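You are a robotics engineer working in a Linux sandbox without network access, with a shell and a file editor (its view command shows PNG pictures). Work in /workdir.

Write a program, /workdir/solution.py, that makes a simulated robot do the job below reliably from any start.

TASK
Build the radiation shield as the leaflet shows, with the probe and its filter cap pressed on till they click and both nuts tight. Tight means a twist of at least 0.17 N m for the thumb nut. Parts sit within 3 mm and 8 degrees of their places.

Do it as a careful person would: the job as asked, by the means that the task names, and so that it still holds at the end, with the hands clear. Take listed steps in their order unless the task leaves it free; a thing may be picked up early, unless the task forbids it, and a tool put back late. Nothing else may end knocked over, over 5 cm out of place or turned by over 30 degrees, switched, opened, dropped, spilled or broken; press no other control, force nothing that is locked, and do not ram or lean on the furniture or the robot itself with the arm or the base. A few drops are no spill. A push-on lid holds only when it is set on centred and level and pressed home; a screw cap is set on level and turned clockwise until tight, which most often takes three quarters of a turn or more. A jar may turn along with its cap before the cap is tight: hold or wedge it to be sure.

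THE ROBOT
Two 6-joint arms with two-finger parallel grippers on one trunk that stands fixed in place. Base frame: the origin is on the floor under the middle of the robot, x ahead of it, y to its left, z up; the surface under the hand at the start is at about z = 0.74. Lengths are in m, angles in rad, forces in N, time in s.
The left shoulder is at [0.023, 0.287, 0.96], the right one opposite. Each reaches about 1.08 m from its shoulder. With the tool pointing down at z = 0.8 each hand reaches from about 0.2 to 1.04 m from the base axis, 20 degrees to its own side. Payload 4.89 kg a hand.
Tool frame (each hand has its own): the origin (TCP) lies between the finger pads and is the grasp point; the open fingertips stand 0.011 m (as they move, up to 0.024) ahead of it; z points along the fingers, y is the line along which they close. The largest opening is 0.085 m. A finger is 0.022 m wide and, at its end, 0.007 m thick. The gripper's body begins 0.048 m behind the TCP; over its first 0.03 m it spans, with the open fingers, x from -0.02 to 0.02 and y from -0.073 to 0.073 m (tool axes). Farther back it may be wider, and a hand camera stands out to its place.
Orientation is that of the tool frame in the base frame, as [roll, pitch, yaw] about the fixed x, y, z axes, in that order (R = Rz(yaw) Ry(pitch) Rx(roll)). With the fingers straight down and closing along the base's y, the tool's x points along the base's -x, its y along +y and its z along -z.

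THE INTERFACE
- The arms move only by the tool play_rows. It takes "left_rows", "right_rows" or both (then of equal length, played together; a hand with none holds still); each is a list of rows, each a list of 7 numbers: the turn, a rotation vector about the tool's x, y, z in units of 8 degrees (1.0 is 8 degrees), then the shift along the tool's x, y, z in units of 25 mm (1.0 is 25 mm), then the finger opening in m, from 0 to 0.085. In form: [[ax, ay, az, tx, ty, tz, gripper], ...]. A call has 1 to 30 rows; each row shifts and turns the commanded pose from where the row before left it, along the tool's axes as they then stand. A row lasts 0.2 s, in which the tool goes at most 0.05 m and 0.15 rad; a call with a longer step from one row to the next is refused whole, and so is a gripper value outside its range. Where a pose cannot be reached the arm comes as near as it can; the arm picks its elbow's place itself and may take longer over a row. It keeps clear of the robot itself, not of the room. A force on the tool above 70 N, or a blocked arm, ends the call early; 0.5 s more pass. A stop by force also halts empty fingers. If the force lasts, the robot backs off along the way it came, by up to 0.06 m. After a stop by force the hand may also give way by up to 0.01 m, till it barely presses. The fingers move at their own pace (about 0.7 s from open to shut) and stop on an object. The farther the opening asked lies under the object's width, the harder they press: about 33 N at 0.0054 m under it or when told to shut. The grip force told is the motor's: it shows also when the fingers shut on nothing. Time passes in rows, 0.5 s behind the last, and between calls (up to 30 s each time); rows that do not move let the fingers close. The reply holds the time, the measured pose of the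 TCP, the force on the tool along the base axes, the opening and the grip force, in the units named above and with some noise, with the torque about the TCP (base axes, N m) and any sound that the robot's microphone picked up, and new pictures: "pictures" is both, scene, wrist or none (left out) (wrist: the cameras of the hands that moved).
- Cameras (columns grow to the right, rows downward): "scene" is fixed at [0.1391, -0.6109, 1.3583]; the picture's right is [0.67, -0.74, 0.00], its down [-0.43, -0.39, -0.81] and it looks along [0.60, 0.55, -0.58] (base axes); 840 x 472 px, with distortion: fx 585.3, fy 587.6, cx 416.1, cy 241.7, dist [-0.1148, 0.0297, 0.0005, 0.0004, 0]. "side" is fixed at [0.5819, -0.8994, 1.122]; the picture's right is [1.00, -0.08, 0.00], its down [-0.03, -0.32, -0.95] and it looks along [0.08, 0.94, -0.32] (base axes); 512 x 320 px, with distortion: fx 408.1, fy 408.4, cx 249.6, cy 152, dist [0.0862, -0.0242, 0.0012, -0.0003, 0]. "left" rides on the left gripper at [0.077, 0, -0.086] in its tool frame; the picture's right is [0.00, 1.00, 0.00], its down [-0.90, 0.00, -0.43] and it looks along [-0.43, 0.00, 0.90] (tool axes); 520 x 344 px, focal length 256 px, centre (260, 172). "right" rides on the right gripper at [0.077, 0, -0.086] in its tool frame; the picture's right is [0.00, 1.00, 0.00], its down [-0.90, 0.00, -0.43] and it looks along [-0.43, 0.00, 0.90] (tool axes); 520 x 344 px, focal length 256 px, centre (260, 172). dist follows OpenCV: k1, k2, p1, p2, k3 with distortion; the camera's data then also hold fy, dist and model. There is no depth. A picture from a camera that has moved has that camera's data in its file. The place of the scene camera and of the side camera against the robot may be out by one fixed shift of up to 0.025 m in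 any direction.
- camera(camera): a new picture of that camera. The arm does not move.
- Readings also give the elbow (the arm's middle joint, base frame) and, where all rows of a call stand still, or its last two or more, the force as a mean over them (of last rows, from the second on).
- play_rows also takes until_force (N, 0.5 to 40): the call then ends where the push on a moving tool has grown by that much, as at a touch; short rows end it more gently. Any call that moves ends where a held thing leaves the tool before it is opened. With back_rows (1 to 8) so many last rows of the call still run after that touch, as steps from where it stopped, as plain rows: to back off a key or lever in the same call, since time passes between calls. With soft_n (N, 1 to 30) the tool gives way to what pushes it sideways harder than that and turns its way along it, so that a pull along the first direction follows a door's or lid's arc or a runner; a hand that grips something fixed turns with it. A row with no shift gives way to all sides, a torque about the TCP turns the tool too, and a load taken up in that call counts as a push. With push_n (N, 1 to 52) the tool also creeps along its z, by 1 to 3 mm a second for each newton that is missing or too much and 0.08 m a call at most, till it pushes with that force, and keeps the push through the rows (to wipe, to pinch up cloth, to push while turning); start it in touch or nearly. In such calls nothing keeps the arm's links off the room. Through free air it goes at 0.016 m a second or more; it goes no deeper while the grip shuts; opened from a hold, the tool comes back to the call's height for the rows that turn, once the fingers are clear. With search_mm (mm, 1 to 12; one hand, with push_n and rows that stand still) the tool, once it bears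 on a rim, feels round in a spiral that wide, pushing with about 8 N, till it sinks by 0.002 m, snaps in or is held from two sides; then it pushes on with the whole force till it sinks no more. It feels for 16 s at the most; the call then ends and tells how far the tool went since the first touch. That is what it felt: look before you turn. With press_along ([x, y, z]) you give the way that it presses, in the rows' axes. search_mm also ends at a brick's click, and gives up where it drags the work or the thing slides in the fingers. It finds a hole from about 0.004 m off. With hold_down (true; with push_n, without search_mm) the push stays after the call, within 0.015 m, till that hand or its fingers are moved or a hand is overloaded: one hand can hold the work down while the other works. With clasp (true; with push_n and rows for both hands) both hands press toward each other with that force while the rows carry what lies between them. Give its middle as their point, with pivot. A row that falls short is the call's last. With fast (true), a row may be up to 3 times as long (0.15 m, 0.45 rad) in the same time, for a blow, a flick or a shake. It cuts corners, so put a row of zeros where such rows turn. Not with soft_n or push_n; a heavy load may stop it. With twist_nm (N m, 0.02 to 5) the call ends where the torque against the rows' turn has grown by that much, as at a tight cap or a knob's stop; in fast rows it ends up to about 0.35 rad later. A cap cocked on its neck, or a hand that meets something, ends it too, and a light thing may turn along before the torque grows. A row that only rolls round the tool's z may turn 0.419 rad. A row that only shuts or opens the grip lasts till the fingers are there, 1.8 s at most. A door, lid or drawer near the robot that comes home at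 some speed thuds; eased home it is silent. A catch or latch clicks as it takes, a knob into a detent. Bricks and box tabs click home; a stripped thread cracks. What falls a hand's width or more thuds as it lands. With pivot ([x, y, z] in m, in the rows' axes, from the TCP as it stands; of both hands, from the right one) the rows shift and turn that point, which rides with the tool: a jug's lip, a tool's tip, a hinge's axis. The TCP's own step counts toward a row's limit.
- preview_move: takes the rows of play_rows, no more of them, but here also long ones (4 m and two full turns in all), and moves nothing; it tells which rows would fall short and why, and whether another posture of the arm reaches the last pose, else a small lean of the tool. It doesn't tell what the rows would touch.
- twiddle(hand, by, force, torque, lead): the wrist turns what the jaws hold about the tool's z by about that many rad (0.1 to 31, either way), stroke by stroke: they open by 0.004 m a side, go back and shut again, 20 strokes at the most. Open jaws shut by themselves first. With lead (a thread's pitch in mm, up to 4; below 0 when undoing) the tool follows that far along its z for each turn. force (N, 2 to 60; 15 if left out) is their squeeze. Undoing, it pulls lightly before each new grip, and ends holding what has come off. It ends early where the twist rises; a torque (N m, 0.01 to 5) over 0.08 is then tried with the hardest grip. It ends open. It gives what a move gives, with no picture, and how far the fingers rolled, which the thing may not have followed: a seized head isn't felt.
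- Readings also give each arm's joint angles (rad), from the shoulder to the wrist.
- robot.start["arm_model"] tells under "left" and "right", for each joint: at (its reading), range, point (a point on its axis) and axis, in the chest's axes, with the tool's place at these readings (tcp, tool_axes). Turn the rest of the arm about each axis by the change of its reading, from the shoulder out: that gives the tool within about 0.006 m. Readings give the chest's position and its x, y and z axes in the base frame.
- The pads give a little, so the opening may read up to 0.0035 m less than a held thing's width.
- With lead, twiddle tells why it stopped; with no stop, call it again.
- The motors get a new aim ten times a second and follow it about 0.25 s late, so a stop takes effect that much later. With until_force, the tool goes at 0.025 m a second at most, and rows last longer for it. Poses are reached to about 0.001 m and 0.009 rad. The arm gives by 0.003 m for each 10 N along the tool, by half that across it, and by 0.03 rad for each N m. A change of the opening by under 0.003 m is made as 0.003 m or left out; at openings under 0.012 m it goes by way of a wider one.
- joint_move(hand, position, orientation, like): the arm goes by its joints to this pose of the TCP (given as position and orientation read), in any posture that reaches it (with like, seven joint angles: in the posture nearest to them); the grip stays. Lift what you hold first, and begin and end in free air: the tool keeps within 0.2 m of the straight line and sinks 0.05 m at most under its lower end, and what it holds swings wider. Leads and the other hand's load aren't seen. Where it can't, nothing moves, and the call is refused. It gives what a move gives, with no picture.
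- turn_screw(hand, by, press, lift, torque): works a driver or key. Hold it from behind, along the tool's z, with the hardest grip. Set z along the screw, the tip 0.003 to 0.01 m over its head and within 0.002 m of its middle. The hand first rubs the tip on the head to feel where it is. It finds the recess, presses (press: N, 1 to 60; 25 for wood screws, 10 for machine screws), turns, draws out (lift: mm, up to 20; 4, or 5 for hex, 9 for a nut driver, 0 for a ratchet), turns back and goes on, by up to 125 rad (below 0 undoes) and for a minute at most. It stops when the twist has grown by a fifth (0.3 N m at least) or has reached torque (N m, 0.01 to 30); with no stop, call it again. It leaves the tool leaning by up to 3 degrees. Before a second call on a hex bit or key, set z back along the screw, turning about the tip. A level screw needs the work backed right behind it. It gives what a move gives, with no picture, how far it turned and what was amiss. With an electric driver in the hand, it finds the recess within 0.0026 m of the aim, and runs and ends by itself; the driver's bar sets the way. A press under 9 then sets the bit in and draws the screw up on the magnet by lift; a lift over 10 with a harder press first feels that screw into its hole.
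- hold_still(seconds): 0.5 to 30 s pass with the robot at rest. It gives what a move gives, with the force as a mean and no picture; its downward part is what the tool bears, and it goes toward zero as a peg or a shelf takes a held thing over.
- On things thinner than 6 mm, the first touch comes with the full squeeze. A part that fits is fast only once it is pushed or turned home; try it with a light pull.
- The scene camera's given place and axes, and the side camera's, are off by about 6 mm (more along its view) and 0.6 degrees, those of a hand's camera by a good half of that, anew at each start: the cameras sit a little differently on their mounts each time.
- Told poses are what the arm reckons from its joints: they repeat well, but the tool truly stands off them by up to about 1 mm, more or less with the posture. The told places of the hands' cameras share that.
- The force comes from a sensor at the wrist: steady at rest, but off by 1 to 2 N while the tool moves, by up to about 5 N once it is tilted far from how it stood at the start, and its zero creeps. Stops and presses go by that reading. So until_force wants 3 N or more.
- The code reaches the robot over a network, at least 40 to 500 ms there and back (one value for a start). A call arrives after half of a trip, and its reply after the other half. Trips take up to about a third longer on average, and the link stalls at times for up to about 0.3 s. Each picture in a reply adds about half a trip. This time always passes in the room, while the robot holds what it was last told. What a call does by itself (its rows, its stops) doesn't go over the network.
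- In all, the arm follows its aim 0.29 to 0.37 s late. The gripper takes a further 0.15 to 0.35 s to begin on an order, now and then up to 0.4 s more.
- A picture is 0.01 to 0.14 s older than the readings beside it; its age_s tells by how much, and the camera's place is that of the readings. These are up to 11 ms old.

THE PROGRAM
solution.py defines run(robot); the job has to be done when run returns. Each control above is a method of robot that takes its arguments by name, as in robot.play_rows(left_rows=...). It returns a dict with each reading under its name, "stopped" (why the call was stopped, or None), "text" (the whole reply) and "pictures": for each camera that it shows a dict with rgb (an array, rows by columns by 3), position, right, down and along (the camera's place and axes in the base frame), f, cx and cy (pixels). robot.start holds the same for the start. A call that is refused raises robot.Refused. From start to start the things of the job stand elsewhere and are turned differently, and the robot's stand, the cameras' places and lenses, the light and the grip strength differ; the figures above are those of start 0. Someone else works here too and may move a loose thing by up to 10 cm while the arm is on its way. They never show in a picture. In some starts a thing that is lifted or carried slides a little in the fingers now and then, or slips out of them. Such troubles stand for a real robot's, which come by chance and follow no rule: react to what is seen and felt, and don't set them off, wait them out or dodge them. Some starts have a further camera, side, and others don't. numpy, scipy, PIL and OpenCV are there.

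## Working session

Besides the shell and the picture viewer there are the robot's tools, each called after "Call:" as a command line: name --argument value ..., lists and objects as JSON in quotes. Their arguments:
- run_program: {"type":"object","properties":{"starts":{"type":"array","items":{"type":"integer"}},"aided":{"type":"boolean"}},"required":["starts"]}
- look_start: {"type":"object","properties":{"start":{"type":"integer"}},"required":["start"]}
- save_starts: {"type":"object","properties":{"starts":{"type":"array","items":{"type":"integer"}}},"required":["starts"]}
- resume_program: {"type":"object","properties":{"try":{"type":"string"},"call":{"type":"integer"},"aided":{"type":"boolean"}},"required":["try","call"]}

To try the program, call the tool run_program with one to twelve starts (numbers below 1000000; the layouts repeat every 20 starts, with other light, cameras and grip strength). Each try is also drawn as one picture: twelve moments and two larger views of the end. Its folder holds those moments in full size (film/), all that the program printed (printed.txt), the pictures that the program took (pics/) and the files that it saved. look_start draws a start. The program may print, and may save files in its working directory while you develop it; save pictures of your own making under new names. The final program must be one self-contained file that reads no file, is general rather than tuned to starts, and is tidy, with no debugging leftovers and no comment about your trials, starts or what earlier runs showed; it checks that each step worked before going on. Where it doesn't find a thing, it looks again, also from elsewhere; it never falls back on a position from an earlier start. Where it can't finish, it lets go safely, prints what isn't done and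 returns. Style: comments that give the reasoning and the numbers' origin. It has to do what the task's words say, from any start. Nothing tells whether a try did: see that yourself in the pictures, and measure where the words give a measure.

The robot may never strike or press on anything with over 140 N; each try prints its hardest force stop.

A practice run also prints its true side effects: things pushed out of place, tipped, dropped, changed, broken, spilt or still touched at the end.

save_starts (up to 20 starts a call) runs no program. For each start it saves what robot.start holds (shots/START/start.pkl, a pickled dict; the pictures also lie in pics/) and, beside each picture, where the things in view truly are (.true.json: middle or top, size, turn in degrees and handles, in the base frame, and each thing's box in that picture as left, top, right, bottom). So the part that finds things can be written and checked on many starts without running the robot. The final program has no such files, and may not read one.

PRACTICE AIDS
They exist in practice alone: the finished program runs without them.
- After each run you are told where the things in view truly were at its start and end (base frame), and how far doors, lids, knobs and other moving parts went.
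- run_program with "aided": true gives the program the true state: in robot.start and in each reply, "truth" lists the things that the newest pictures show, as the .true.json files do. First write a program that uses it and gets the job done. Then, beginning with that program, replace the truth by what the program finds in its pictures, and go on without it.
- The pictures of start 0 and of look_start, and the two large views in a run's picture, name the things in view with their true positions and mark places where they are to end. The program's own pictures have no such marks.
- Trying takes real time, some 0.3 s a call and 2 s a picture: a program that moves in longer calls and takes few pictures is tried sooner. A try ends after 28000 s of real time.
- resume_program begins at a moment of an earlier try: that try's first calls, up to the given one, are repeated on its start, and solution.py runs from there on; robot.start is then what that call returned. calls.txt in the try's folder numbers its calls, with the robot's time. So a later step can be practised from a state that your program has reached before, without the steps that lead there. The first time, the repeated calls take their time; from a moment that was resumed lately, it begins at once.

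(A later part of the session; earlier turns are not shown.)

```bash
cd /workdir; cat > tri.py <<'E'
import pickle,cv2,numpy as np
def ray(p,u,v):
    K=np.array([[p['f'],0,p['cx']],[0,p.get('fy',p['f']),p['cy']],[0,0,1.]])
    x,y=cv2.undistortPoints(np.array([[[u,v]]],float),K,np.array(p.get('dist',[0,0,0,0,0]),float))[0,0]
    d=np.array(p['along'])+x*np.array(p['right'])+y*np.array(p['down'])
    return np.array(p['position']),d/np.linalg.norm(d)
def onz(p,u,v,z):
    o,d=ray(p,u,v); return o+d*(z-o[2])/d[2]
def tri(rs):
    A=sum(np.eye(3)-np.outer(d,d) for o,d in rs); b=sum((np.eye(3)-np.outer(d,d))@o for o,d in rs)
    return np.linalg.solve(A,b)
if __name__=='__main__':
    np.set_printoptions(precision=4,suppress=True)
    P=pickle.load(open('shots/0/start.pkl','rb'))['pictures']
    s=P['scene']
    for n,u,v,z in [('leafBL',424,166,.74),('leafBR',610,238,.74),('sock',416,210,.765),('nut1',539,259,.76),('ring',536,273,.755),('cap',553,356,.748),('nut2',578,361,.75),('m1',220,190,.75),('m2',520,375,.75),('m3',625,268,.75),('m4',313,139,.75),('t1',140,155,.74),('t2',378,71,.74),('t3',790,215,.74)]:
        print(n,onz(s,u,v,z))
    print(tri([ray(s,472,31),ray(P['side'],428,48)]))
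    print(tri([ray(s,403,160),ray(P['side'],312,122)]),tri([ray(s,430,172),ray(P['side'],319,126)]))
E
python3 tri.py
```

```text
leafBL [1.005  0.1571 0.74  ]
leafBR [ 1.0316 -0.2834  0.74  ]
sock [0.8294 0.0206 0.765 ]
nut1 [ 0.8625 -0.2324  0.76  ]
ring [ 0.8324 -0.2466  0.755 ]
cap [ 0.6966 -0.365   0.748 ]
nut2 [ 0.7102 -0.3975  0.75  ]
m1 [0.6303 0.3903 0.75  ]
m2 [ 0.634  -0.3508  0.75  ]
m3 [ 0.9531 -0.3501  0.75  ]
m4 [0.9142 0.4328 0.75  ]
t1 [0.5975 0.6994 0.74  ]
t2 [1.3757 0.6816 0.74  ]
t3 [ 1.3644 -0.5255  0.74  ]
[1.1082 0.1187 1.0283]
[0.8094 0.0338 0.873 ] [ 0.8076 -0.0329  0.8782]
```

```bash
cd /workdir; cat > lib0.py <<'E'
import numpy as np, cv2, pickle, time
from scipy.spatial.transform import Rotation as Rot
np.set_printoptions(precision=4,suppress=True,linewidth=160)
DOWN=np.diag([-1.,1,-1])
def rz(a): return Rot.from_rotvec([0,0,a]).as_matrix()
def ry(a): return Rot.from_rotvec([0,a,0]).as_matrix()
def rx(a): return Rot.from_rotvec([a,0,0]).as_matrix()
D=np.pi/180
CAM_P=np.array([0.077,0,-0.086]); CAM_A=np.array([-0.43,0,0.903])
class Bot:
    def __init__(s,robot):
        s.r=robot; s.last=robot.start; s.grip={h:min(0.085,s.last[h+'_width']) for h in('left','right')}; s.n=0
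    def pose(s,h):
        return np.array(s.last[h+'_position']),Rot.from_euler('xyz',s.last[h+'_orientation']).as_matrix()
    def rows(s,h,p,R,g,step=0.045,turn=0.14):
        p0,R0=s.pose(h)
        w=Rot.from_matrix(R0.T@R).as_rotvec()
        n=max(1,int(np.ceil(max(np.linalg.norm(p-p0)/step,np.linalg.norm(w)/turn))))
        out=[]
        for i in range(n):
            Ri=R0@Rot.from_rotvec(w*i/n).as_matrix()
            out.append([float(x) for x in [*(w/n/(8*D)),*(Ri.T@(p-p0)/n/0.025),g]])
        return out
    def move(s,h,p=None,R=None,g=None,step=0.045,turn=0.14,v=True,**kw):
        p0,R0=s.pose(h)
        p=p0 if p is None else np.array(p,float); R=R0 if R is None else R
        if g is not None: s.grip[h]=g
        rows=s.rows(h,p,R,s.grip[h],step,turn)
        for i in range(0,len(rows),30):
            s.last=s.r.play_rows(**{h+'_rows':rows[i:i+30]},**kw)
            if s.last['stopped']: break
        p1,R1=s.pose(h)
        if v: print('move',h,'t',s.last['time'],p1,'err',(p1-p)*1000,Rot.from_matrix(R1@R.T).as_rotvec()/D,'F',s.last[h+'_force'],'w',s.last[h+'_width'],s.last[h+'_grasp_force'],s.last['stopped'])
        return s.last
    def look(s,h,target,dist,R,name=None):
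        p=np.array(target)-R@CAM_A*dist-R@CAM_P
        s.move(h,p,R); return s.pic(h,name)
    def pic(s,c,name=None):
        r=s.r.camera(camera=c); p=r['pictures'][c]
        s.n+=1
        pickle.dump(r,open(f'{name or "p"}_{s.n:03d}.pkl','wb'))
        return p
E
cat lib0.py > solution.py; cat >> solution.py <<'E'
def run(robot):
    import os; print(os.getcwd(), dir(robot))
    print(robot.start.get('truth'))
    b=Bot(robot)
    b.move('left',[0.6,0.1,1.05],DOWN)
    R=ry(-42*D)@DOWN
    for z in (0.99,0.90,0.82):
        for y in (0.07,-0.07,-0.21):
            x=1.0+(z-0.74)*0.38+0.01
            b.look('left',[x,y,z],0.17,R,'leaf')
    print(b.last['text'])
    b.move('left',[0.7,0.0,1.0],DOWN)
    b.look('left',[0.80,0,0.78],0.26,DOWN,'base')
    b.look('left',[0.644,-0.012,0.757],0.16,DOWN,'plate')
    b.move('left',[0.55,0.3,1.0],DOWN)
    b.move('right',[0.65,-0.3,0.95],DOWN)
    for t in ([0.715,-0.191,0.758],[0.83,-0.24,0.758],[0.69,-0.385,0.75]):
        b.look('right',t,0.155,DOWN,'part')
    r=robot.camera(camera='scene'); print({k:v for k,v in r.items() if k!='pictures'})
E
```

```text
(no output)
```

Call:
run_program --starts '[0]' --aided true

```text
start 0: the program ran to its end; ended at 34 s after 33 calls; force stops 0; side effects: none; picture: runs/002_start0/film.png
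truly, at the start (base frame, m): rod spacer middle [0.641, -0.172, 0.757], turned -157.0 degrees; rod spacer middle [0.885, -0.066, 0.757], turned -34.0 degrees; louvre plate middle [0.673, 0.363, 0.755], turned -129.0 degrees; rod spacer middle [0.69, -0.274, 0.757], turned 9.0 degrees; rod spacer middle [0.643, -0.314, 0.757], turned 75.0 degrees; louvre plate middle [0.644, -0.012, 0.757], turned -30.0 degrees; rod spacer middle [0.757, -0.212, 0.757], turned 105.0 degrees; rod spacer middle [0.722, -0.272, 0.757], turned -170.0 degrees; louvre plate middle [0.884, 0.276, 0.757], turned -11.0 degrees; rod spacer middle [0.641, -0.281, 0.757], turned -15.0 degrees; rod spacer middle [0.704, -0.307, 0.757], turned 41.0 degrees; louvre plate middle [0.845, 0.135, 0.757], turned -90.0 degrees; rod spacer middle [0.625, -0.383, 0.747], turned 43.0 degrees; rod spacer middle [0.809, -0.4, 0.747], turned -19.0 degrees; shield roof middle [0.845, -0.17, 0.763], turned -90.0 degrees; air probe middle [0.715, -0.191, 0.758], turned 94.0 degrees
truly, at the end (base frame, m): rod spacer middle [0.641, -0.172, 0.757], turned -157.0 degrees; rod spacer middle [0.885, -0.066, 0.757], turned -34.0 degrees; louvre plate middle [0.673, 0.363, 0.755], turned -129.0 degrees; rod spacer middle [0.69, -0.274, 0.757], turned 9.0 degrees; rod spacer middle [0.643, -0.314, 0.757], turned 75.0 degrees; louvre plate middle [0.644, -0.012, 0.757], turned -30.0 degrees; rod spacer middle [0.757, -0.212, 0.757], turned 105.0 degrees; rod spacer middle [0.722, -0.272, 0.757], turned -170.0 degrees; louvre plate middle [0.884, 0.276, 0.757], turned -11.0 degrees; rod spacer middle [0.641, -0.281, 0.757], turned -15.0 degrees; rod spacer middle [0.704, -0.307, 0.757], turned 41.0 degrees; louvre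 plate middle [0.845, 0.135, 0.757], turned -90.0 degrees; rod spacer middle [0.625, -0.383, 0.747], turned 43.0 degrees; rod spacer middle [0.809, -0.4, 0.747], turned -19.0 degrees; shield roof middle [0.845, -0.17, 0.763], turned -90.0 degrees; air probe middle [0.715, -0.191, 0.758], turned 94.0 degrees
 w 0.0852 0.1 None
move right t 33.7 [ 0.6991 -0.3851  0.8038] err [-1.25  -0.1   -0.165] [ 0.0915 -0.1144  0.2059] F [0.2, 0.0, -0.2] w 0.0852 0.0 None
{'stopped': None, 'text': 'taken', 'taken': '', 'truth': [{'name': 'rod spacer', 'centre': [0.641, -0.172, 0.757], 'size': [0.013, 0.013, 0.014], 'yaw': -157.0, 'tilt': 0, 'foot_top_z': [0.75, 0.764]}, {'name': 'rod spacer', 'centre': [0.885, -0.066, 0.757], 'size': [0.013, 0.013, 0.014], 'yaw': -34.0, 'tilt': 0, 'foot_top_z': [0.75, 0.764]}, {'name': 'louvre plate', 'centre': [0.673, 0.363, 0.755], 'size': [0.109, 0.109, 0.014], 'yaw': -129.0, 'tilt': 8, 'foot_top_z': [0.737, 0.773]}, {'name': 'rod spacer', 'centre': [0.69, -0.274, 0.757], 'size': [0.013, 0.013, 0.014], 'yaw': 9.0, 'tilt': 0, 'foot_top_z': [0.75, 0.764]}, {'name': 'rod spacer', 'centre': [0.643, -0.314, 0.757], 'size': [0.013, 0.013, 0.014], 'yaw': 75.0, 'tilt': 0, 'foot_top_z': [0.75, 0.764]}, {'name': 'louvre plate', 'centre': [0.644, -0.012, 0.757], 'size': [0.109, 0.109, 0.014], 'yaw': -30.0, 'tilt': 0, 'foot_top_z': [0.75, 0.764]}, {'name': 'rod spacer', 'centre': [0.757, -0.212, 0.757], 'size': [0.013, 0.013, 0.014], 'yaw': 105.0, 'tilt': 0, 'foot_top_z': [0.75, 0.764]}, {'name': 'rod spacer', 'centre': [0.722, -0.272, 0.757], 'size': [0.013, 0.013, 0.014], 'yaw': -170.0, 'tilt': 0, 'foot_top_z': [0.75, 0.764]}, {'name': 'louvre plate', 'centre': [0.884, 0.276, 0.757], 'size': [0.109, 0.109, 0.014], 'yaw': -11.0, 'tilt': 0, 'foot_top_z': [0.75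, 0.764]}, {'name': 'rod spacer', 'centre': [0.641, -0.281, 0.757], 'size': [0.013, 0.013, 0.014], 'yaw': -15.0, 'tilt': 0, 'foot_top_z': [0.75, 0.764]}, {'name': 'rod spacer', 'centre': [0.704, -0.307, 0.757], 'size': [0.013, 0.013, 0.014], 'yaw': 41.0, 'tilt': 0, 'foot_top_z': [0.75, 0.764]}, {'name': 'louvre plate', 'centre': [0.845, 0.135, 0.757], 'size': [0.109, 0.109, 0.014], 'yaw': -90.0, 'tilt': 0, 'foot_top_z': [0.75, 0.764]}, {'name': 'rod spacer', 'centre': [0.625, -0.383, 0.747], 'size': [0.013, 0.013, 0.014], 'yaw': 43.0, 'tilt': 0, 'foot_top_z': [0.74, 0.754]}, {'name': 'rod spacer', 'centre': [0.809, -0.4, 0.747], 'size': [0.013, 0.013, 0.014], 'yaw': -19.0, 'tilt': 0, 'foot_top_z': [0.74, 0.754]}, {'name': 'shield roof', 'centre': [0.845, -0.17, 0.763], 'size': [0.109, 0.109, 0.027], 'yaw': -90.0, 'tilt': 0, 'foot_top_z': [0.75, 0.777]}, {'name': 'air probe', 'centre': [0.715, -0.191, 0.758], 'size': [0.016, 0.016, 0.051], 'yaw': 94.0, 'tilt': 90, 'foot_top_z': [0.75, 0.766]}]}
```

```bash
cd /workdir; ls runs runs/002_start0 runs/002_start0/pics; cut -c1-400 runs/002_start0/printed.txt; head -20 runs/002_start0/calls.txt | cut -c1-200
```

```text
runs:
002_start0

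runs/002_start0:
base_010.pkl
calls.txt
film
film.png
leaf_001.pkl
leaf_002.pkl
leaf_003.pkl
leaf_004.pkl
leaf_005.pkl
leaf_006.pkl
leaf_007.pkl
leaf_008.pkl
leaf_009.pkl
part_012.pkl
part_013.pkl
part_014.pkl
pics
plate_011.pkl
printed.txt
solution.py

runs/002_start0/pics:
000_left.json
000_left.png
000_right.json
000_right.png
000_scene.json
000_scene.png
000_side.json
000_side.png
003_left.json
003_left.png
006_left.json
006_left.png
008_left.json
008_left.png
010_left.json
010_left.png
013_left.json
013_left.png
015_left.json
015_left.png
017_left.json
017_left.png
020_left.json
020_left.png
022_left.json
022_left.png
026_left.json
026_left.png
028_left.json
028_left.png
033_right.json
033_right.png
035_right.json
035_right.png
038_right.json
038_right.png
039_scene.json
039_scene.png
/workdir/runs/002_start0 ['Refused', '__class__', '__copy__', '__deepcopy__', '__delattr__', '__dict__', '__dir__', '__doc__', '__eq__', '__firstlineno__', '__format__', '__ge__', '__getattr__', '__getattribute__', '__getstate__', '__gt__', '__hash__', '__init__', '__init_subclass__', '__le__', '__lt__', '__module__', '__ne__', '__new__', '__reduce__', '__reduce_ex__', '__repr__', '__setattr__', '
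[{'name': 'rod spacer', 'centre': [0.641, -0.172, 0.757], 'size': [0.013, 0.013, 0.014], 'yaw': -157.0, 'tilt': 0, 'foot_top_z': [0.75, 0.764]}, {'name': 'rod spacer', 'centre': [0.885, -0.066, 0.757], 'size': [0.013, 0.013, 0.014], 'yaw': -34.0, 'tilt': 0, 'foot_top_z': [0.75, 0.764]}, {'name': 'louvre plate', 'centre': [0.673, 0.363, 0.755], 'size': [0.109, 0.109, 0.014], 'yaw': -129.0, 'tilt': 
move left t 1.1 [0.6001 0.0991 1.0498] err [ 0.1 -0.9 -0.2] [0.2057 0.1721 0.0909] F [-0.2, 0.3, 0.2] w 0.0852 0.1 None
move left t 4.2 [1.017  0.0727 1.0454] err [-45.7253   2.7      2.6207] [-0.379   3.6115 -0.2266] F [-0.7, -0.2, -0.1] w 0.0852 0.0 None
move left t 5.4 [1.0166 0.0698 1.0444] err [-46.1253 139.8      1.6207] [-0.379   3.6115 -0.2266] F [-0.9, 0.2, 0.3] w 0.0852 0.1 None
move left t 6.6 [1.0161 0.0674 1.0447] err [-46.6253 277.4      1.9207] [-0.4656  3.3822 -0.3014] F [-1.0, 0.1, -0.1] w 0.0852 0.1 None
move left t 8.2 [1.0283 0.0698 0.9529] err [-0.2253 -0.2     0.1207] [ 0.3667  0.1152 -0.1633] F [-0.6, 0.0, 0.1] w 0.0852 0.0 None
move left t 10.5 [1.0276 0.0278 0.9523] err [-0.9253 97.8    -0.4793] [-0.0671 -0.2272  0.2592] F [-0.3, 0.3, -0.3] w 0.0852 0.0 None
move left t 12.6 [1.0267 0.0258 0.9525] err [ -1.8253 235.8     -0.2793] [-0.0671 -0.2272  0.2592] F [-0.6, 0.0, -0.1] w 0.0852 0.0 None
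move left t 14.2 [0.9984 0.0691 0.8722] err [ 0.2747 -0.9    -0.5793] [-0.0682 -0.2842 -0.2671] F [-0.5, -0.2, -0.3] w 0.0852 0.1 None
move left t 16.3 [ 0.996  -0.045   0.8724] err [-2.1253 25.     -0.3793] [-0.0173  0.0022 -0.2215] F [-0.9, 0.1, -0.5] w 0.0852 0.1 None
move left t 17.6 [ 0.9953 -0.0474  0.8726] err [ -2.8253 162.6     -0.1793] [-0.0678  0.0023 -0.2669] F [-0.9, 0.1, -0.2] w 0.0852 0.0 None
time: 17.6
left_position: [0.9953, -0.0474, 0.8726]
left_orientation: [-3.14, 0.733, 3.138]
left_force: [-0.9, 0.1, -0.2]
left_ft_torque: [0.0, -0.16, 0.03]
left_width: 0.0852
left_grasp_force: 0.0
left_joint angles: [0.394, 1.52, 0.0, 0.035, 2.248, 1.827, 0.297]
left_elbow: [0.4491, 0.2507, 0.982]
left hand out of reach, approached as far as the arm can: row 1 (row 1: joint 3 at its end (1 is at the shoulder); short by 0.039 m and 0.0 rad)
right_position: [0.6208, -0.4634, 1.0694]
right_orientation: [-3.14, 0.002, -3.138]
right_force: [-0.1, -0.6, -0.3]
right_ft_torque: [0.09, -0.04, 0.0]
right_width: 0.0852
right_grasp_force: 0.0
right_joint angles: [-0.318, 0.141, 0.0, 1.607, 1.752, 1.571, -0.321]
right_elbow: [0.119, -0.4319, 1.3812]
left joints allow a turn about the tool's z of: [3.316, -2.618]
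chest position: [0.0001, -0.0, 0.96]
chest axes: [[1.0, 0.0, 0.0], [0.0, 1.0, 0.0], [0.0, 0.0, 1.0]]
move left t 20.3 [ 0.6996 -0.0002  0.9994] err [-0.4 -0.2 -0.6] [-0.0912 -0.1147  0.0912] F [-0.2, -0.3, -0.2] w 0.0852 0.0 None
move left t 21.7 [0.7653 0.0002 0.9295] err [0.1  0.2  0.72] [-0.0914  0.2291  0.0914] F [-0.7, 0.1, 0.5] w 0.0852 0.0 None
move left t 23.5 [ 0.652  -0.0118  0.815 ] err [-0.2   0.2  -0.48] [-0.1485 -0.0001  0.0913] F [-0.2, -0.2, -0.1] w 0.0852 0.1 None
move left t 26.3 [0.5503 0.2993 1.0009] err [ 0.3 -0.7  0.9] [ 0.0916 -0.401   0.0916] F [-0.1, -0.1, -0.5] w 0.0852 0.0 None
move right t 28.1 [ 0.6493 -0.3     0.9499] err [-0.7  0.  -0.1] [-0.2056 -0.115   0.2056] F [0.0, -0.7, 0.0] w 0.0852 0.0 None
move right t 29.9 [ 0.7253 -0.1911  0.8119] err [-0.05  -0.1   -0.065] [ 0.0233 -0.0001 -0.3204] F [0.1, -0.5, 0.0] w 0.0852 0.2 None
move right t 31.5 [ 0.8411 -0.2398  0.8117] err [ 0.75   0.2   -0.265] [0.091  0.1148 0.2058] F [-0.2, -0.1, -0.1] w 0.0852 0.1 None
move right t 33.7 [ 0.6991 -0.3851  0.8038] err [-1.25  -0.1   -0.165] [ 0.0915 -0.1144  0.2059] F [0.2, 0.0, -0.2] w 0.0852 0.0 None
{'stopped': None, 'text': 'taken', 'taken': '', 'truth': [{'name': 'rod spacer', 'centre': [0.641, -0.172, 0.757], 'size': [0.013, 0.013, 0.014], 'yaw': -157.0, 'tilt': 0, 'foot_top_z': [0.75, 0.764]}, {'name': 'rod spacer', 'centre': [0.885, -0.066, 0.757], 'size': [0.013, 0.013, 0.014], 'yaw': -34.0, 'tilt': 0, 'foot_top_z': [0.75, 0.764]}, {'name': 'louvre plate', 'centre': [0.673, 0.363, 0.755
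1 1.1 s play_rows
2 4.2 s play_rows
3 4.3 s camera
4 5.4 s play_rows
5 5.5 s camera
6 6.6 s play_rows
7 6.7 s camera
8 8.2 s play_rows
9 8.3 s camera
10 10.5 s play_rows
11 10.7 s camera
12 12.6 s play_rows
13 12.7 s camera
14 14.2 s play_rows
15 14.4 s camera
16 16.3 s play_rows
17 16.5 s camera
18 17.6 s play_rows
19 17.7 s camera
20 20.3 s play_rows
```

```bash
cd /workdir; cat > mont.py <<'E'
import sys,cv2,numpy as np
# mont.py out cols scale rot files...
out,cols,sc,rot=sys.argv[1],int(sys.argv[2]),float(sys.argv[3]),int(sys.argv[4])
ims=[]
for f in sys.argv[5:]:
    crop=None
    if ':' in f: f,c=f.split(':'); crop=list(map(int,c.split(',')))
    im=cv2.imread(f)
    if crop: im=im[crop[1]:crop[3],crop[0]:crop[2]]
    if rot: im=im[::-1,::-1].copy()
    im=cv2.resize(im,None,fx=sc,fy=sc,interpolation=cv2.INTER_CUBIC if sc>1 else cv2.INTER_AREA)
    cv2.putText(im,f.split('/')[-1][:-4],(3,13),0,0.45,(0,255,255),1)
    ims.append(im)
h=max(i.shape[0] for i in ims);w=max(i.shape[1] for i in ims)
ims=[cv2.copyMakeBorder(i,0,h-i.shape[0],0,w-i.shape[1],0) for i in ims]
while len(ims)%cols: ims.append(ims[0]*0)
cv2.imwrite(out,np.vstack([np.hstack(ims[i:i+cols]) for i in range(0,len(ims),cols)]))
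E
P=runs/002_start0/pics; python3 mont.py v/a.png 1 2.6 1 $P/010_left.png;  python3 mont.py v/b.png 1 2.6 1 $P/020_left.png
```

```text
(no output)
```

View /workdir/v/a.png

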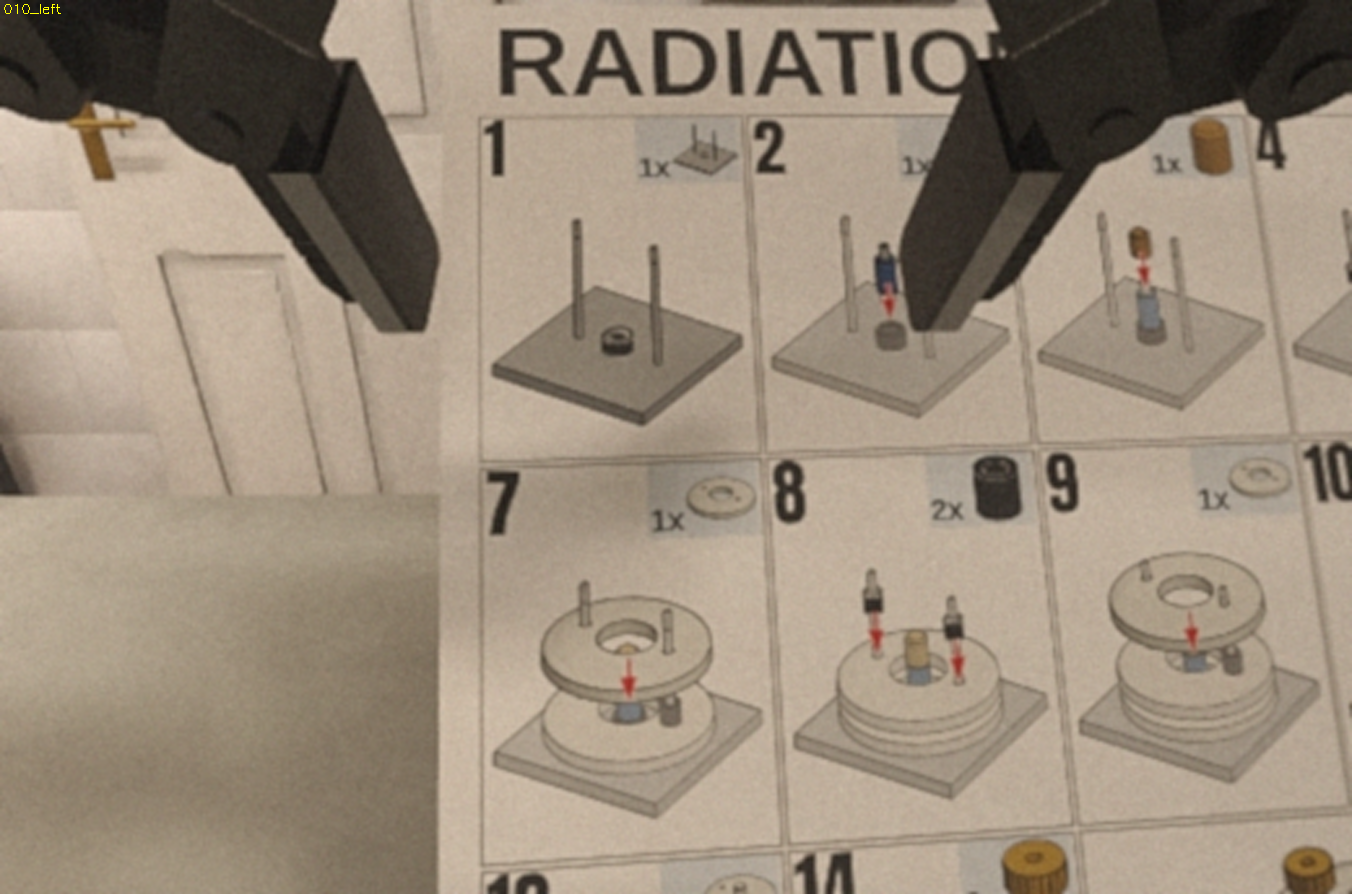

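View /workdir/v/b.png

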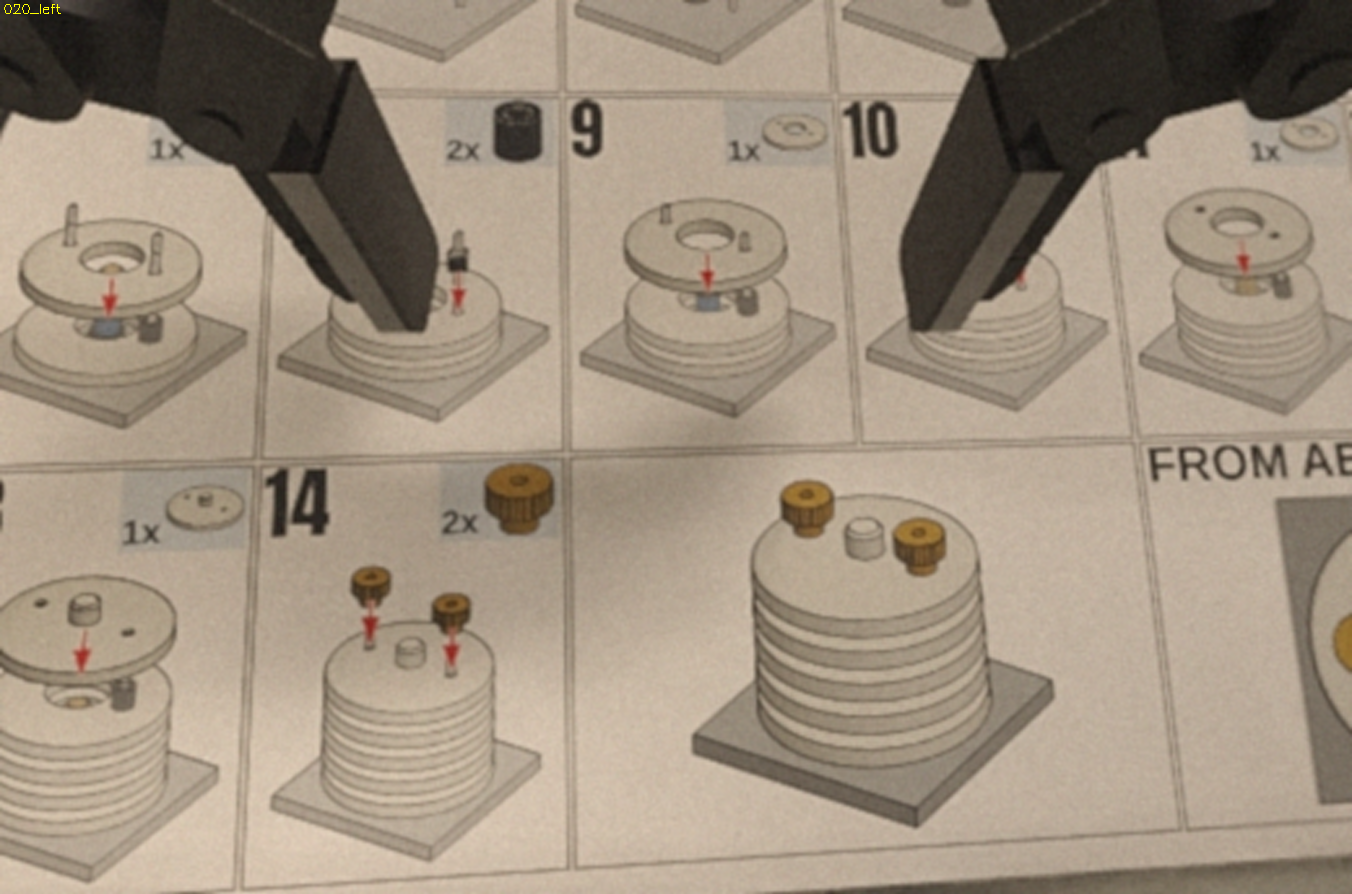

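```bash
cd /workdir; P=runs/002_start0/pics; python3 mont.py v/a.png 2 1.6 1 $P/026_left.png $P/028_left.png $P/033_right.png $P/035_right.png;  python3 mont.py v/b.png 2 1.6 1 $P/038_right.png $P/013_left.png
```

```text
(no output)
```

View /workdir/v/a.png

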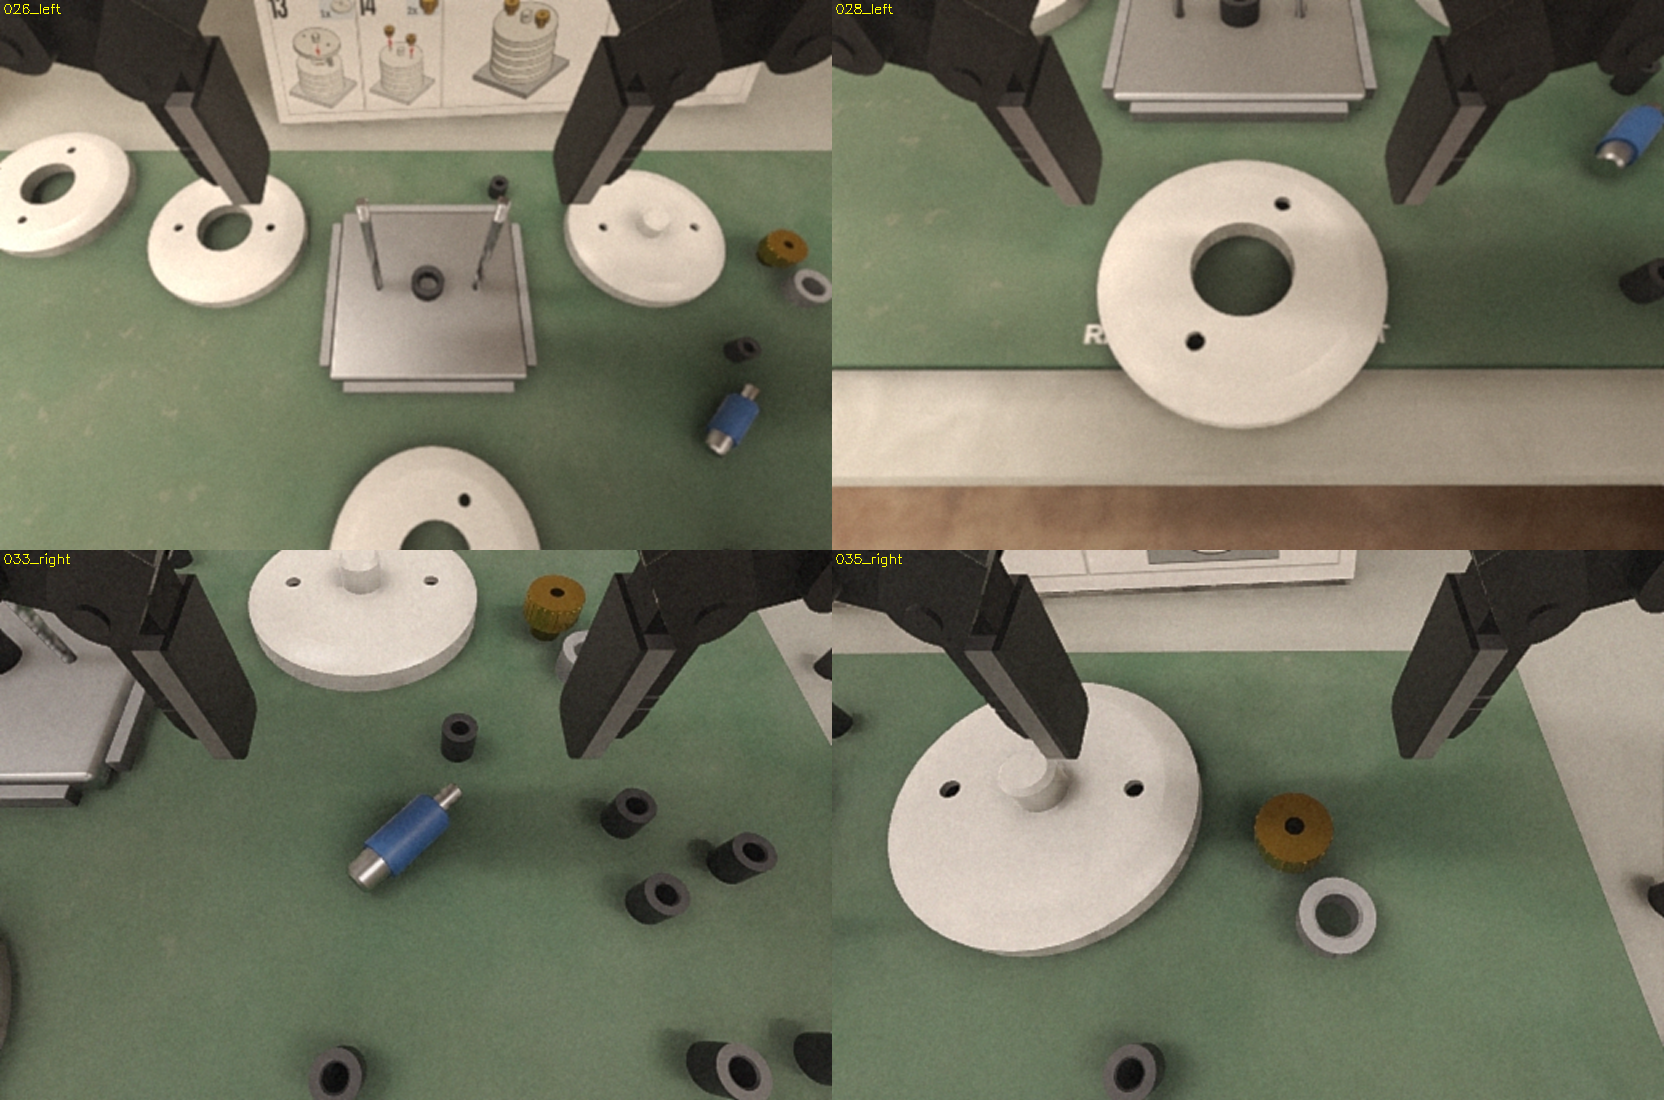

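View /workdir/v/b.png

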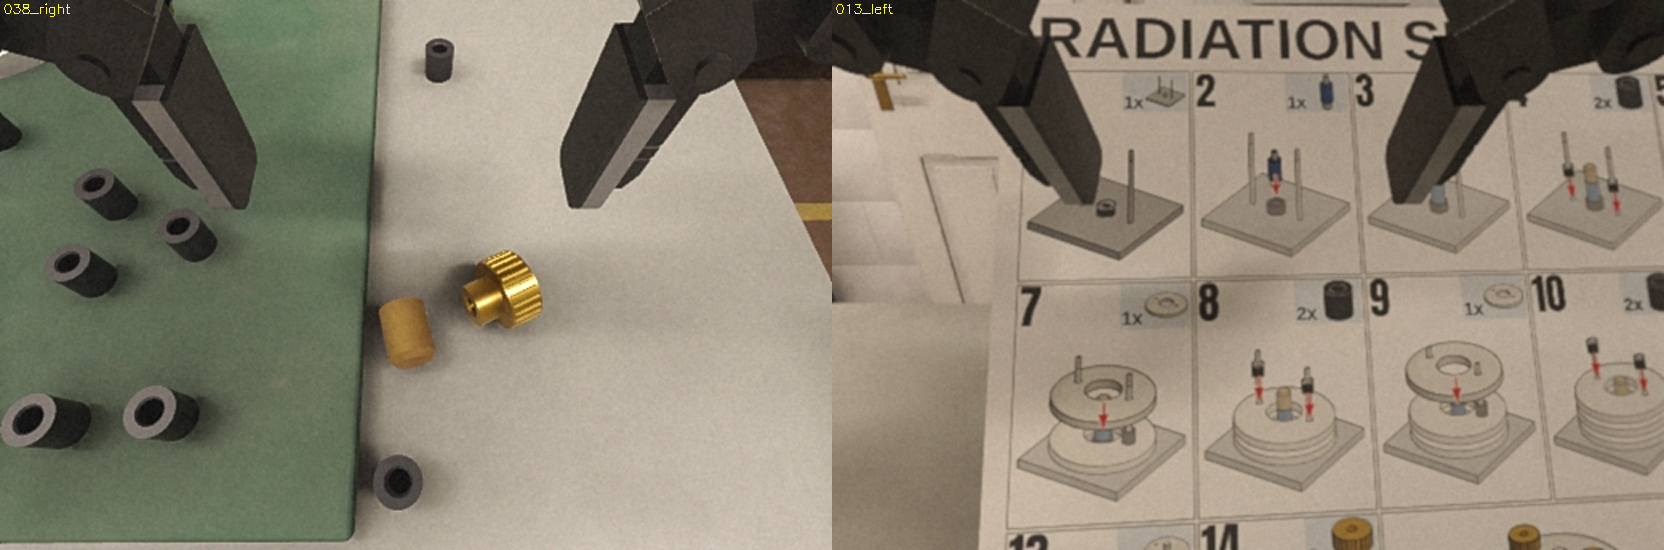

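```bash
cd /workdir; python3 -c "
import pickle,numpy as np,cv2
from scipy.spatial.transform import Rotation as Rot
np.set_printoptions(precision=4,suppress=True,linewidth=160)
ims=[]
for s in range(12):
    d=pickle.load(open(f'shots/{s}/start.pkl','rb'))
    for h in ('left','right'):
        p=d['pictures'][h]; R=Rot.from_euler('xyz',d[h+'_orientation']).as_matrix()
        m=d['arm_model'][h]; R2=np.array(m['tool_axes']).T
        if s<6: print(s,h,R.T@(p['position']-d[h+'_position']),R2.T@(p['position']-m['tcp']-np.array([0,0,.96])),R2.T@p['along'],R2.T@p['right'],p['f'],p.get('dist'))
    ims.append(d['pictures']['right']['rgb'][::-1,::-1,::-1])
cv2.imwrite('v/a.png',np.vstack([np.hstack(ims[i:i+3]) for i in (0,3,6,9)]))
"
cat lib0.py > solution.py; cat >> solution.py <<'E'
def run(robot):
    t0=time.time()
    b=Bot(robot); h='right'
    b.move(h,[0.6,-0.3,0.95],DOWN)
    def show(n,r): print(n,r['time'],r[h+'_position'],r[h+'_orientation'],r[h+'_joint angles'],round(time.time()-t0,1))
    Z=[0,0,0,0,0,0,0.085]
    for i in range(6): show('zero',robot.play_rows(right_rows=[Z]))
    for i in range(3):
        p=robot.camera(camera=h)['pictures'][h]; print(p['position'],p['right'],p['along'],round(time.time()-t0,1))
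    for i in range(6): show('x+.2',robot.play_rows(right_rows=[[0,0,0,0.008,0,0,0.085]]))
    for i in range(6): show('x-.2',robot.play_rows(right_rows=[[0,0,0,-0.008,0,0,0.085]]))
    for i in range(6): show('y+.2',robot.play_rows(right_rows=[[0,0,0,0,0.008,0,0.085]]))
    for i in range(6): show('y-.2',robot.play_rows(right_rows=[[0,0,0,0,-0.008,0,0.085]]))
    for i in range(3):
        show('big',robot.play_rows(right_rows=[[0,0,0,1,1,1,0.085]]*3))
        show('zero',robot.play_rows(right_rows=[Z]))
        show('back',robot.play_rows(right_rows=[[0,0,0,-1,-1,-1,0.085]]*3))
        show('zero',robot.play_rows(right_rows=[Z]))
    show('turnshift',robot.play_rows(right_rows=[[0,0,1,1.6,0,0,0.085],Z,Z]))
    r=robot.play_rows(right_rows=[[0,0,0,0,0,0,0.0]],pictures='wrist'); show('shut',r); print(r['text'])
    print(robot.preview_move(right_rows=[[0,0,0,-20,0,0,0.0]]))
E
```

```text
0 left [ 0.0779 -0.0003 -0.0866] [ 0.078  -0.0001 -0.0867] [-0.4308  0.0015  0.9025] [ 0.0011  1.     -0.0012] 256.5 None
0 right [ 0.0775 -0.0009 -0.0857] [ 0.0772 -0.0007 -0.0856] [-0.4307  0.0009  0.9025] [ 0.0006  1.     -0.0006] 256.5 None
1 left [ 0.0765  0.0006 -0.0863] [ 0.0766  0.0009 -0.0864] [-0.4297 -0.0005  0.903 ] [-0.0001  1.      0.0005] 256.5 None
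1 right [ 0.0761  0.0005 -0.0831] [ 0.0759  0.0008 -0.0833] [-0.4297 -0.0006  0.903 ] [-0.0001  1.      0.0006] 256.5 None
2 left [ 0.0761  0.0005 -0.0866] [ 0.0758  0.0007 -0.0867] [-0.4301 -0.0005  0.9028] [0.0007 1.     0.0008] 256.5 None
2 right [ 0.0763  0.0011 -0.0856] [ 0.0763  0.0013 -0.0855] [-0.4303 -0.0002  0.9027] [0.0005 1.     0.0005] 256.5 None
3 left [ 0.0769 -0.0009 -0.0866] [ 0.0769 -0.0007 -0.0864] [-0.4319 -0.      0.9019] [-0.0003  1.     -0.0001] 256.5 None
3 right [ 0.0765 -0.0005 -0.0856] [ 0.0762 -0.0005 -0.0858] [-0.432   0.      0.9019] [-0.0002  1.     -0.0001] 256.5 None
4 left [ 0.0777 -0.0002 -0.0864] [ 0.0777 -0.0003 -0.0865] [-0.4315  0.0009  0.9021] [-0.0004  1.     -0.0011] 256.5 None
4 right [ 0.0768 -0.0009 -0.086 ] [ 0.0767 -0.0008 -0.0859] [-0.4314  0.0004  0.9022] [-0.0005  1.     -0.0008] 256.5 None
5 left [ 0.0774 -0.0004 -0.0864] [ 0.0774 -0.0004 -0.0863] [-0.4292 -0.0016  0.9032] [-0.0009  1.      0.0013] 256.5 None
5 right [ 0.0764 -0.0006 -0.0856] [ 0.0762 -0.0007 -0.0857] [-0.4292 -0.0016  0.9032] [-0.0011  1.      0.0013] 256.5 None
```

Call:
run_program --starts '[0]'

```text
start 0: the program ran to its end; ended at 50 s after 49 calls; force stops 0; side effects: none; picture: runs/003_start0/film.png
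truly, at the start (base frame, m): rod spacer middle [0.641, -0.172, 0.757], turned -157.0 degrees; rod spacer middle [0.885, -0.066, 0.757], turned -34.0 degrees; louvre plate middle [0.673, 0.363, 0.755], turned -129.0 degrees; rod spacer middle [0.69, -0.274, 0.757], turned 9.0 degrees; rod spacer middle [0.643, -0.314, 0.757], turned 75.0 degrees; louvre plate middle [0.644, -0.012, 0.757], turned -30.0 degrees; rod spacer middle [0.757, -0.212, 0.757], turned 105.0 degrees; rod spacer middle [0.722, -0.272, 0.757], turned -170.0 degrees; louvre plate middle [0.884, 0.276, 0.757], turned -11.0 degrees; rod spacer middle [0.641, -0.281, 0.757], turned -15.0 degrees; rod spacer middle [0.704, -0.307, 0.757], turned 41.0 degrees; louvre plate middle [0.845, 0.135, 0.757], turned -90.0 degrees; rod spacer middle [0.625, -0.383, 0.747], turned 43.0 degrees; rod spacer middle [0.809, -0.4, 0.747], turned -19.0 degrees; shield roof middle [0.845, -0.17, 0.763], turned -90.0 degrees; air probe middle [0.715, -0.191, 0.758], turned 94.0 degrees
truly, at the end (base frame, m): rod spacer middle [0.641, -0.172, 0.757], turned -157.0 degrees; rod spacer middle [0.885, -0.066, 0.757], turned -34.0 degrees; louvre plate middle [0.673, 0.363, 0.755], turned -129.0 degrees; rod spacer middle [0.69, -0.274, 0.757], turned 9.0 degrees; rod spacer middle [0.643, -0.314, 0.757], turned 75.0 degrees; louvre plate middle [0.644, -0.012, 0.757], turned -30.0 degrees; rod spacer middle [0.757, -0.212, 0.757], turned 105.0 degrees; rod spacer middle [0.722, -0.272, 0.757], turned -170.0 degrees; louvre plate middle [0.884, 0.276, 0.757], turned -11.0 degrees; rod spacer middle [0.641, -0.281, 0.757], turned -15.0 degrees; rod spacer middle [0.704, -0.307, 0.757], turned 41.0 degrees; louvre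 plate middle [0.845, 0.135, 0.757], turned -90.0 degrees; rod spacer middle [0.625, -0.383, 0.747], turned 43.0 degrees; rod spacer middle [0.809, -0.4, 0.747], turned -19.0 degrees; shield roof middle [0.845, -0.17, 0.763], turned -90.0 degrees; air probe middle [0.715, -0.191, 0.758], turned 94.0 degrees
 1.847, 2.058, 1.569, -0.031] 28.9
zero 36.6 [0.599, -0.2998, 0.9505] [-3.14, 0.002, -3.138] [-0.026, 0.209, 0.0, 1.848, 2.061, 1.573, -0.03] 29.7
big 38.0 [0.5242, -0.2247, 0.8753] [-3.138, 0.004, -3.138] [0.131, 0.213, 0.0, 2.077, 2.293, 1.574, 0.126] 30.7
zero 39.0 [0.5245, -0.2251, 0.8755] [-3.141, 0.004, -3.138] [0.127, 0.213, 0.0, 2.077, 2.292, 1.571, 0.124] 31.4
back 40.4 [0.5991, -0.3004, 0.9501] [3.14, 0.002, -3.138] [-0.028, 0.211, 0.0, 1.847, 2.059, 1.569, -0.031] 32.4
zero 41.3 [0.599, -0.3002, 0.95] [-3.14, 0.002, -3.138] [-0.026, 0.211, 0.0, 1.848, 2.061, 1.573, -0.03] 33.4
big 42.7 [0.524, -0.2253, 0.8749] [-3.138, 0.004, -3.138] [0.129, 0.213, 0.0, 2.079, 2.295, 1.574, 0.126] 34.4
zero 43.7 [0.5243, -0.2257, 0.8751] [3.141, 0.004, -3.138] [0.127, 0.213, 0.0, 2.077, 2.293, 1.571, 0.124] 35.1
back 45.1 [0.5993, -0.3004, 0.9498] [3.14, 0.002, -3.138] [-0.028, 0.211, 0.0, 1.847, 2.059, 1.569, -0.031] 36.2
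zero 46.1 [0.5992, -0.3002, 0.9498] [-3.14, 0.002, -3.138] [-0.026, 0.211, 0.0, 1.847, 2.061, 1.573, -0.03] 36.9
turnshift 47.4 [0.5595, -0.2995, 0.9497] [-3.141, 0.002, 3.002] [-0.028, 0.124, 0.0, 1.953, 2.079, 1.571, 0.112] 38.2
shut 49.4 [0.5594, -0.2995, 0.9497] [-3.141, 0.002, 3.002] [-0.028, 0.124, 0.0, 1.953, 2.079, 1.571, 0.112] 40.0
time: 49.4
left_position: [0.5403, 0.1488, 1.085]
left_orientation: [-3.142, -0.002, -3.14]
left_force: [-0.5, -0.1, -0.4]
left_mean force: [-0.48, -0.12, -0.35]
left_ft_torque: [0.02, -0.08, -0.01]
left_width: 0.0852
left_grasp_force: 0.1
left_joint angles: [0.269, 0.112, 0.0, 1.6, 1.71, 1.571, 0.271]
left_elbow: [0.104, 0.4008, 1.382]
right_position: [0.5594, -0.2995, 0.9497]
right_orientation: [-3.141, 0.002, 3.002]
right_force: [0.1, -0.5, -0.3]
right_mean force: [0.02, -0.43, -0.21]
right_ft_torque: [0.08, 0.0, 0.01]
right_width: 0.0
right_grasp_force: 23.5
right_joint angles: [-0.028, 0.124, 0.0, 1.953, 2.079, 1.571, 0.112]
right_elbow: [0.1129, -0.4141, 1.3818]
right joints allow a turn about the tool's z of: [2.793, -3.142]
chest position: [0.0001, -0.0, 0.96]
chest axes: [[1.0, 0.0, 0.0], [0.0, 1.0, 0.0], [0.0, 0.0, 1.0]]
{'stopped': None, 'text': 'right hand would fall short: row 1 (row 1: joint 3 at its end (1 is at the shoulder); short by 0.104 m and 0.0 rad; no clear posture reaches the last pose from here)', 'right hand would fall short': 'row 1 (row 1: joint 3 at its end (1 is at the shoulder); short by 0.104 m and 0.0 rad; no clear posture reaches the last pose from here)', 'pictures': {}}
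```

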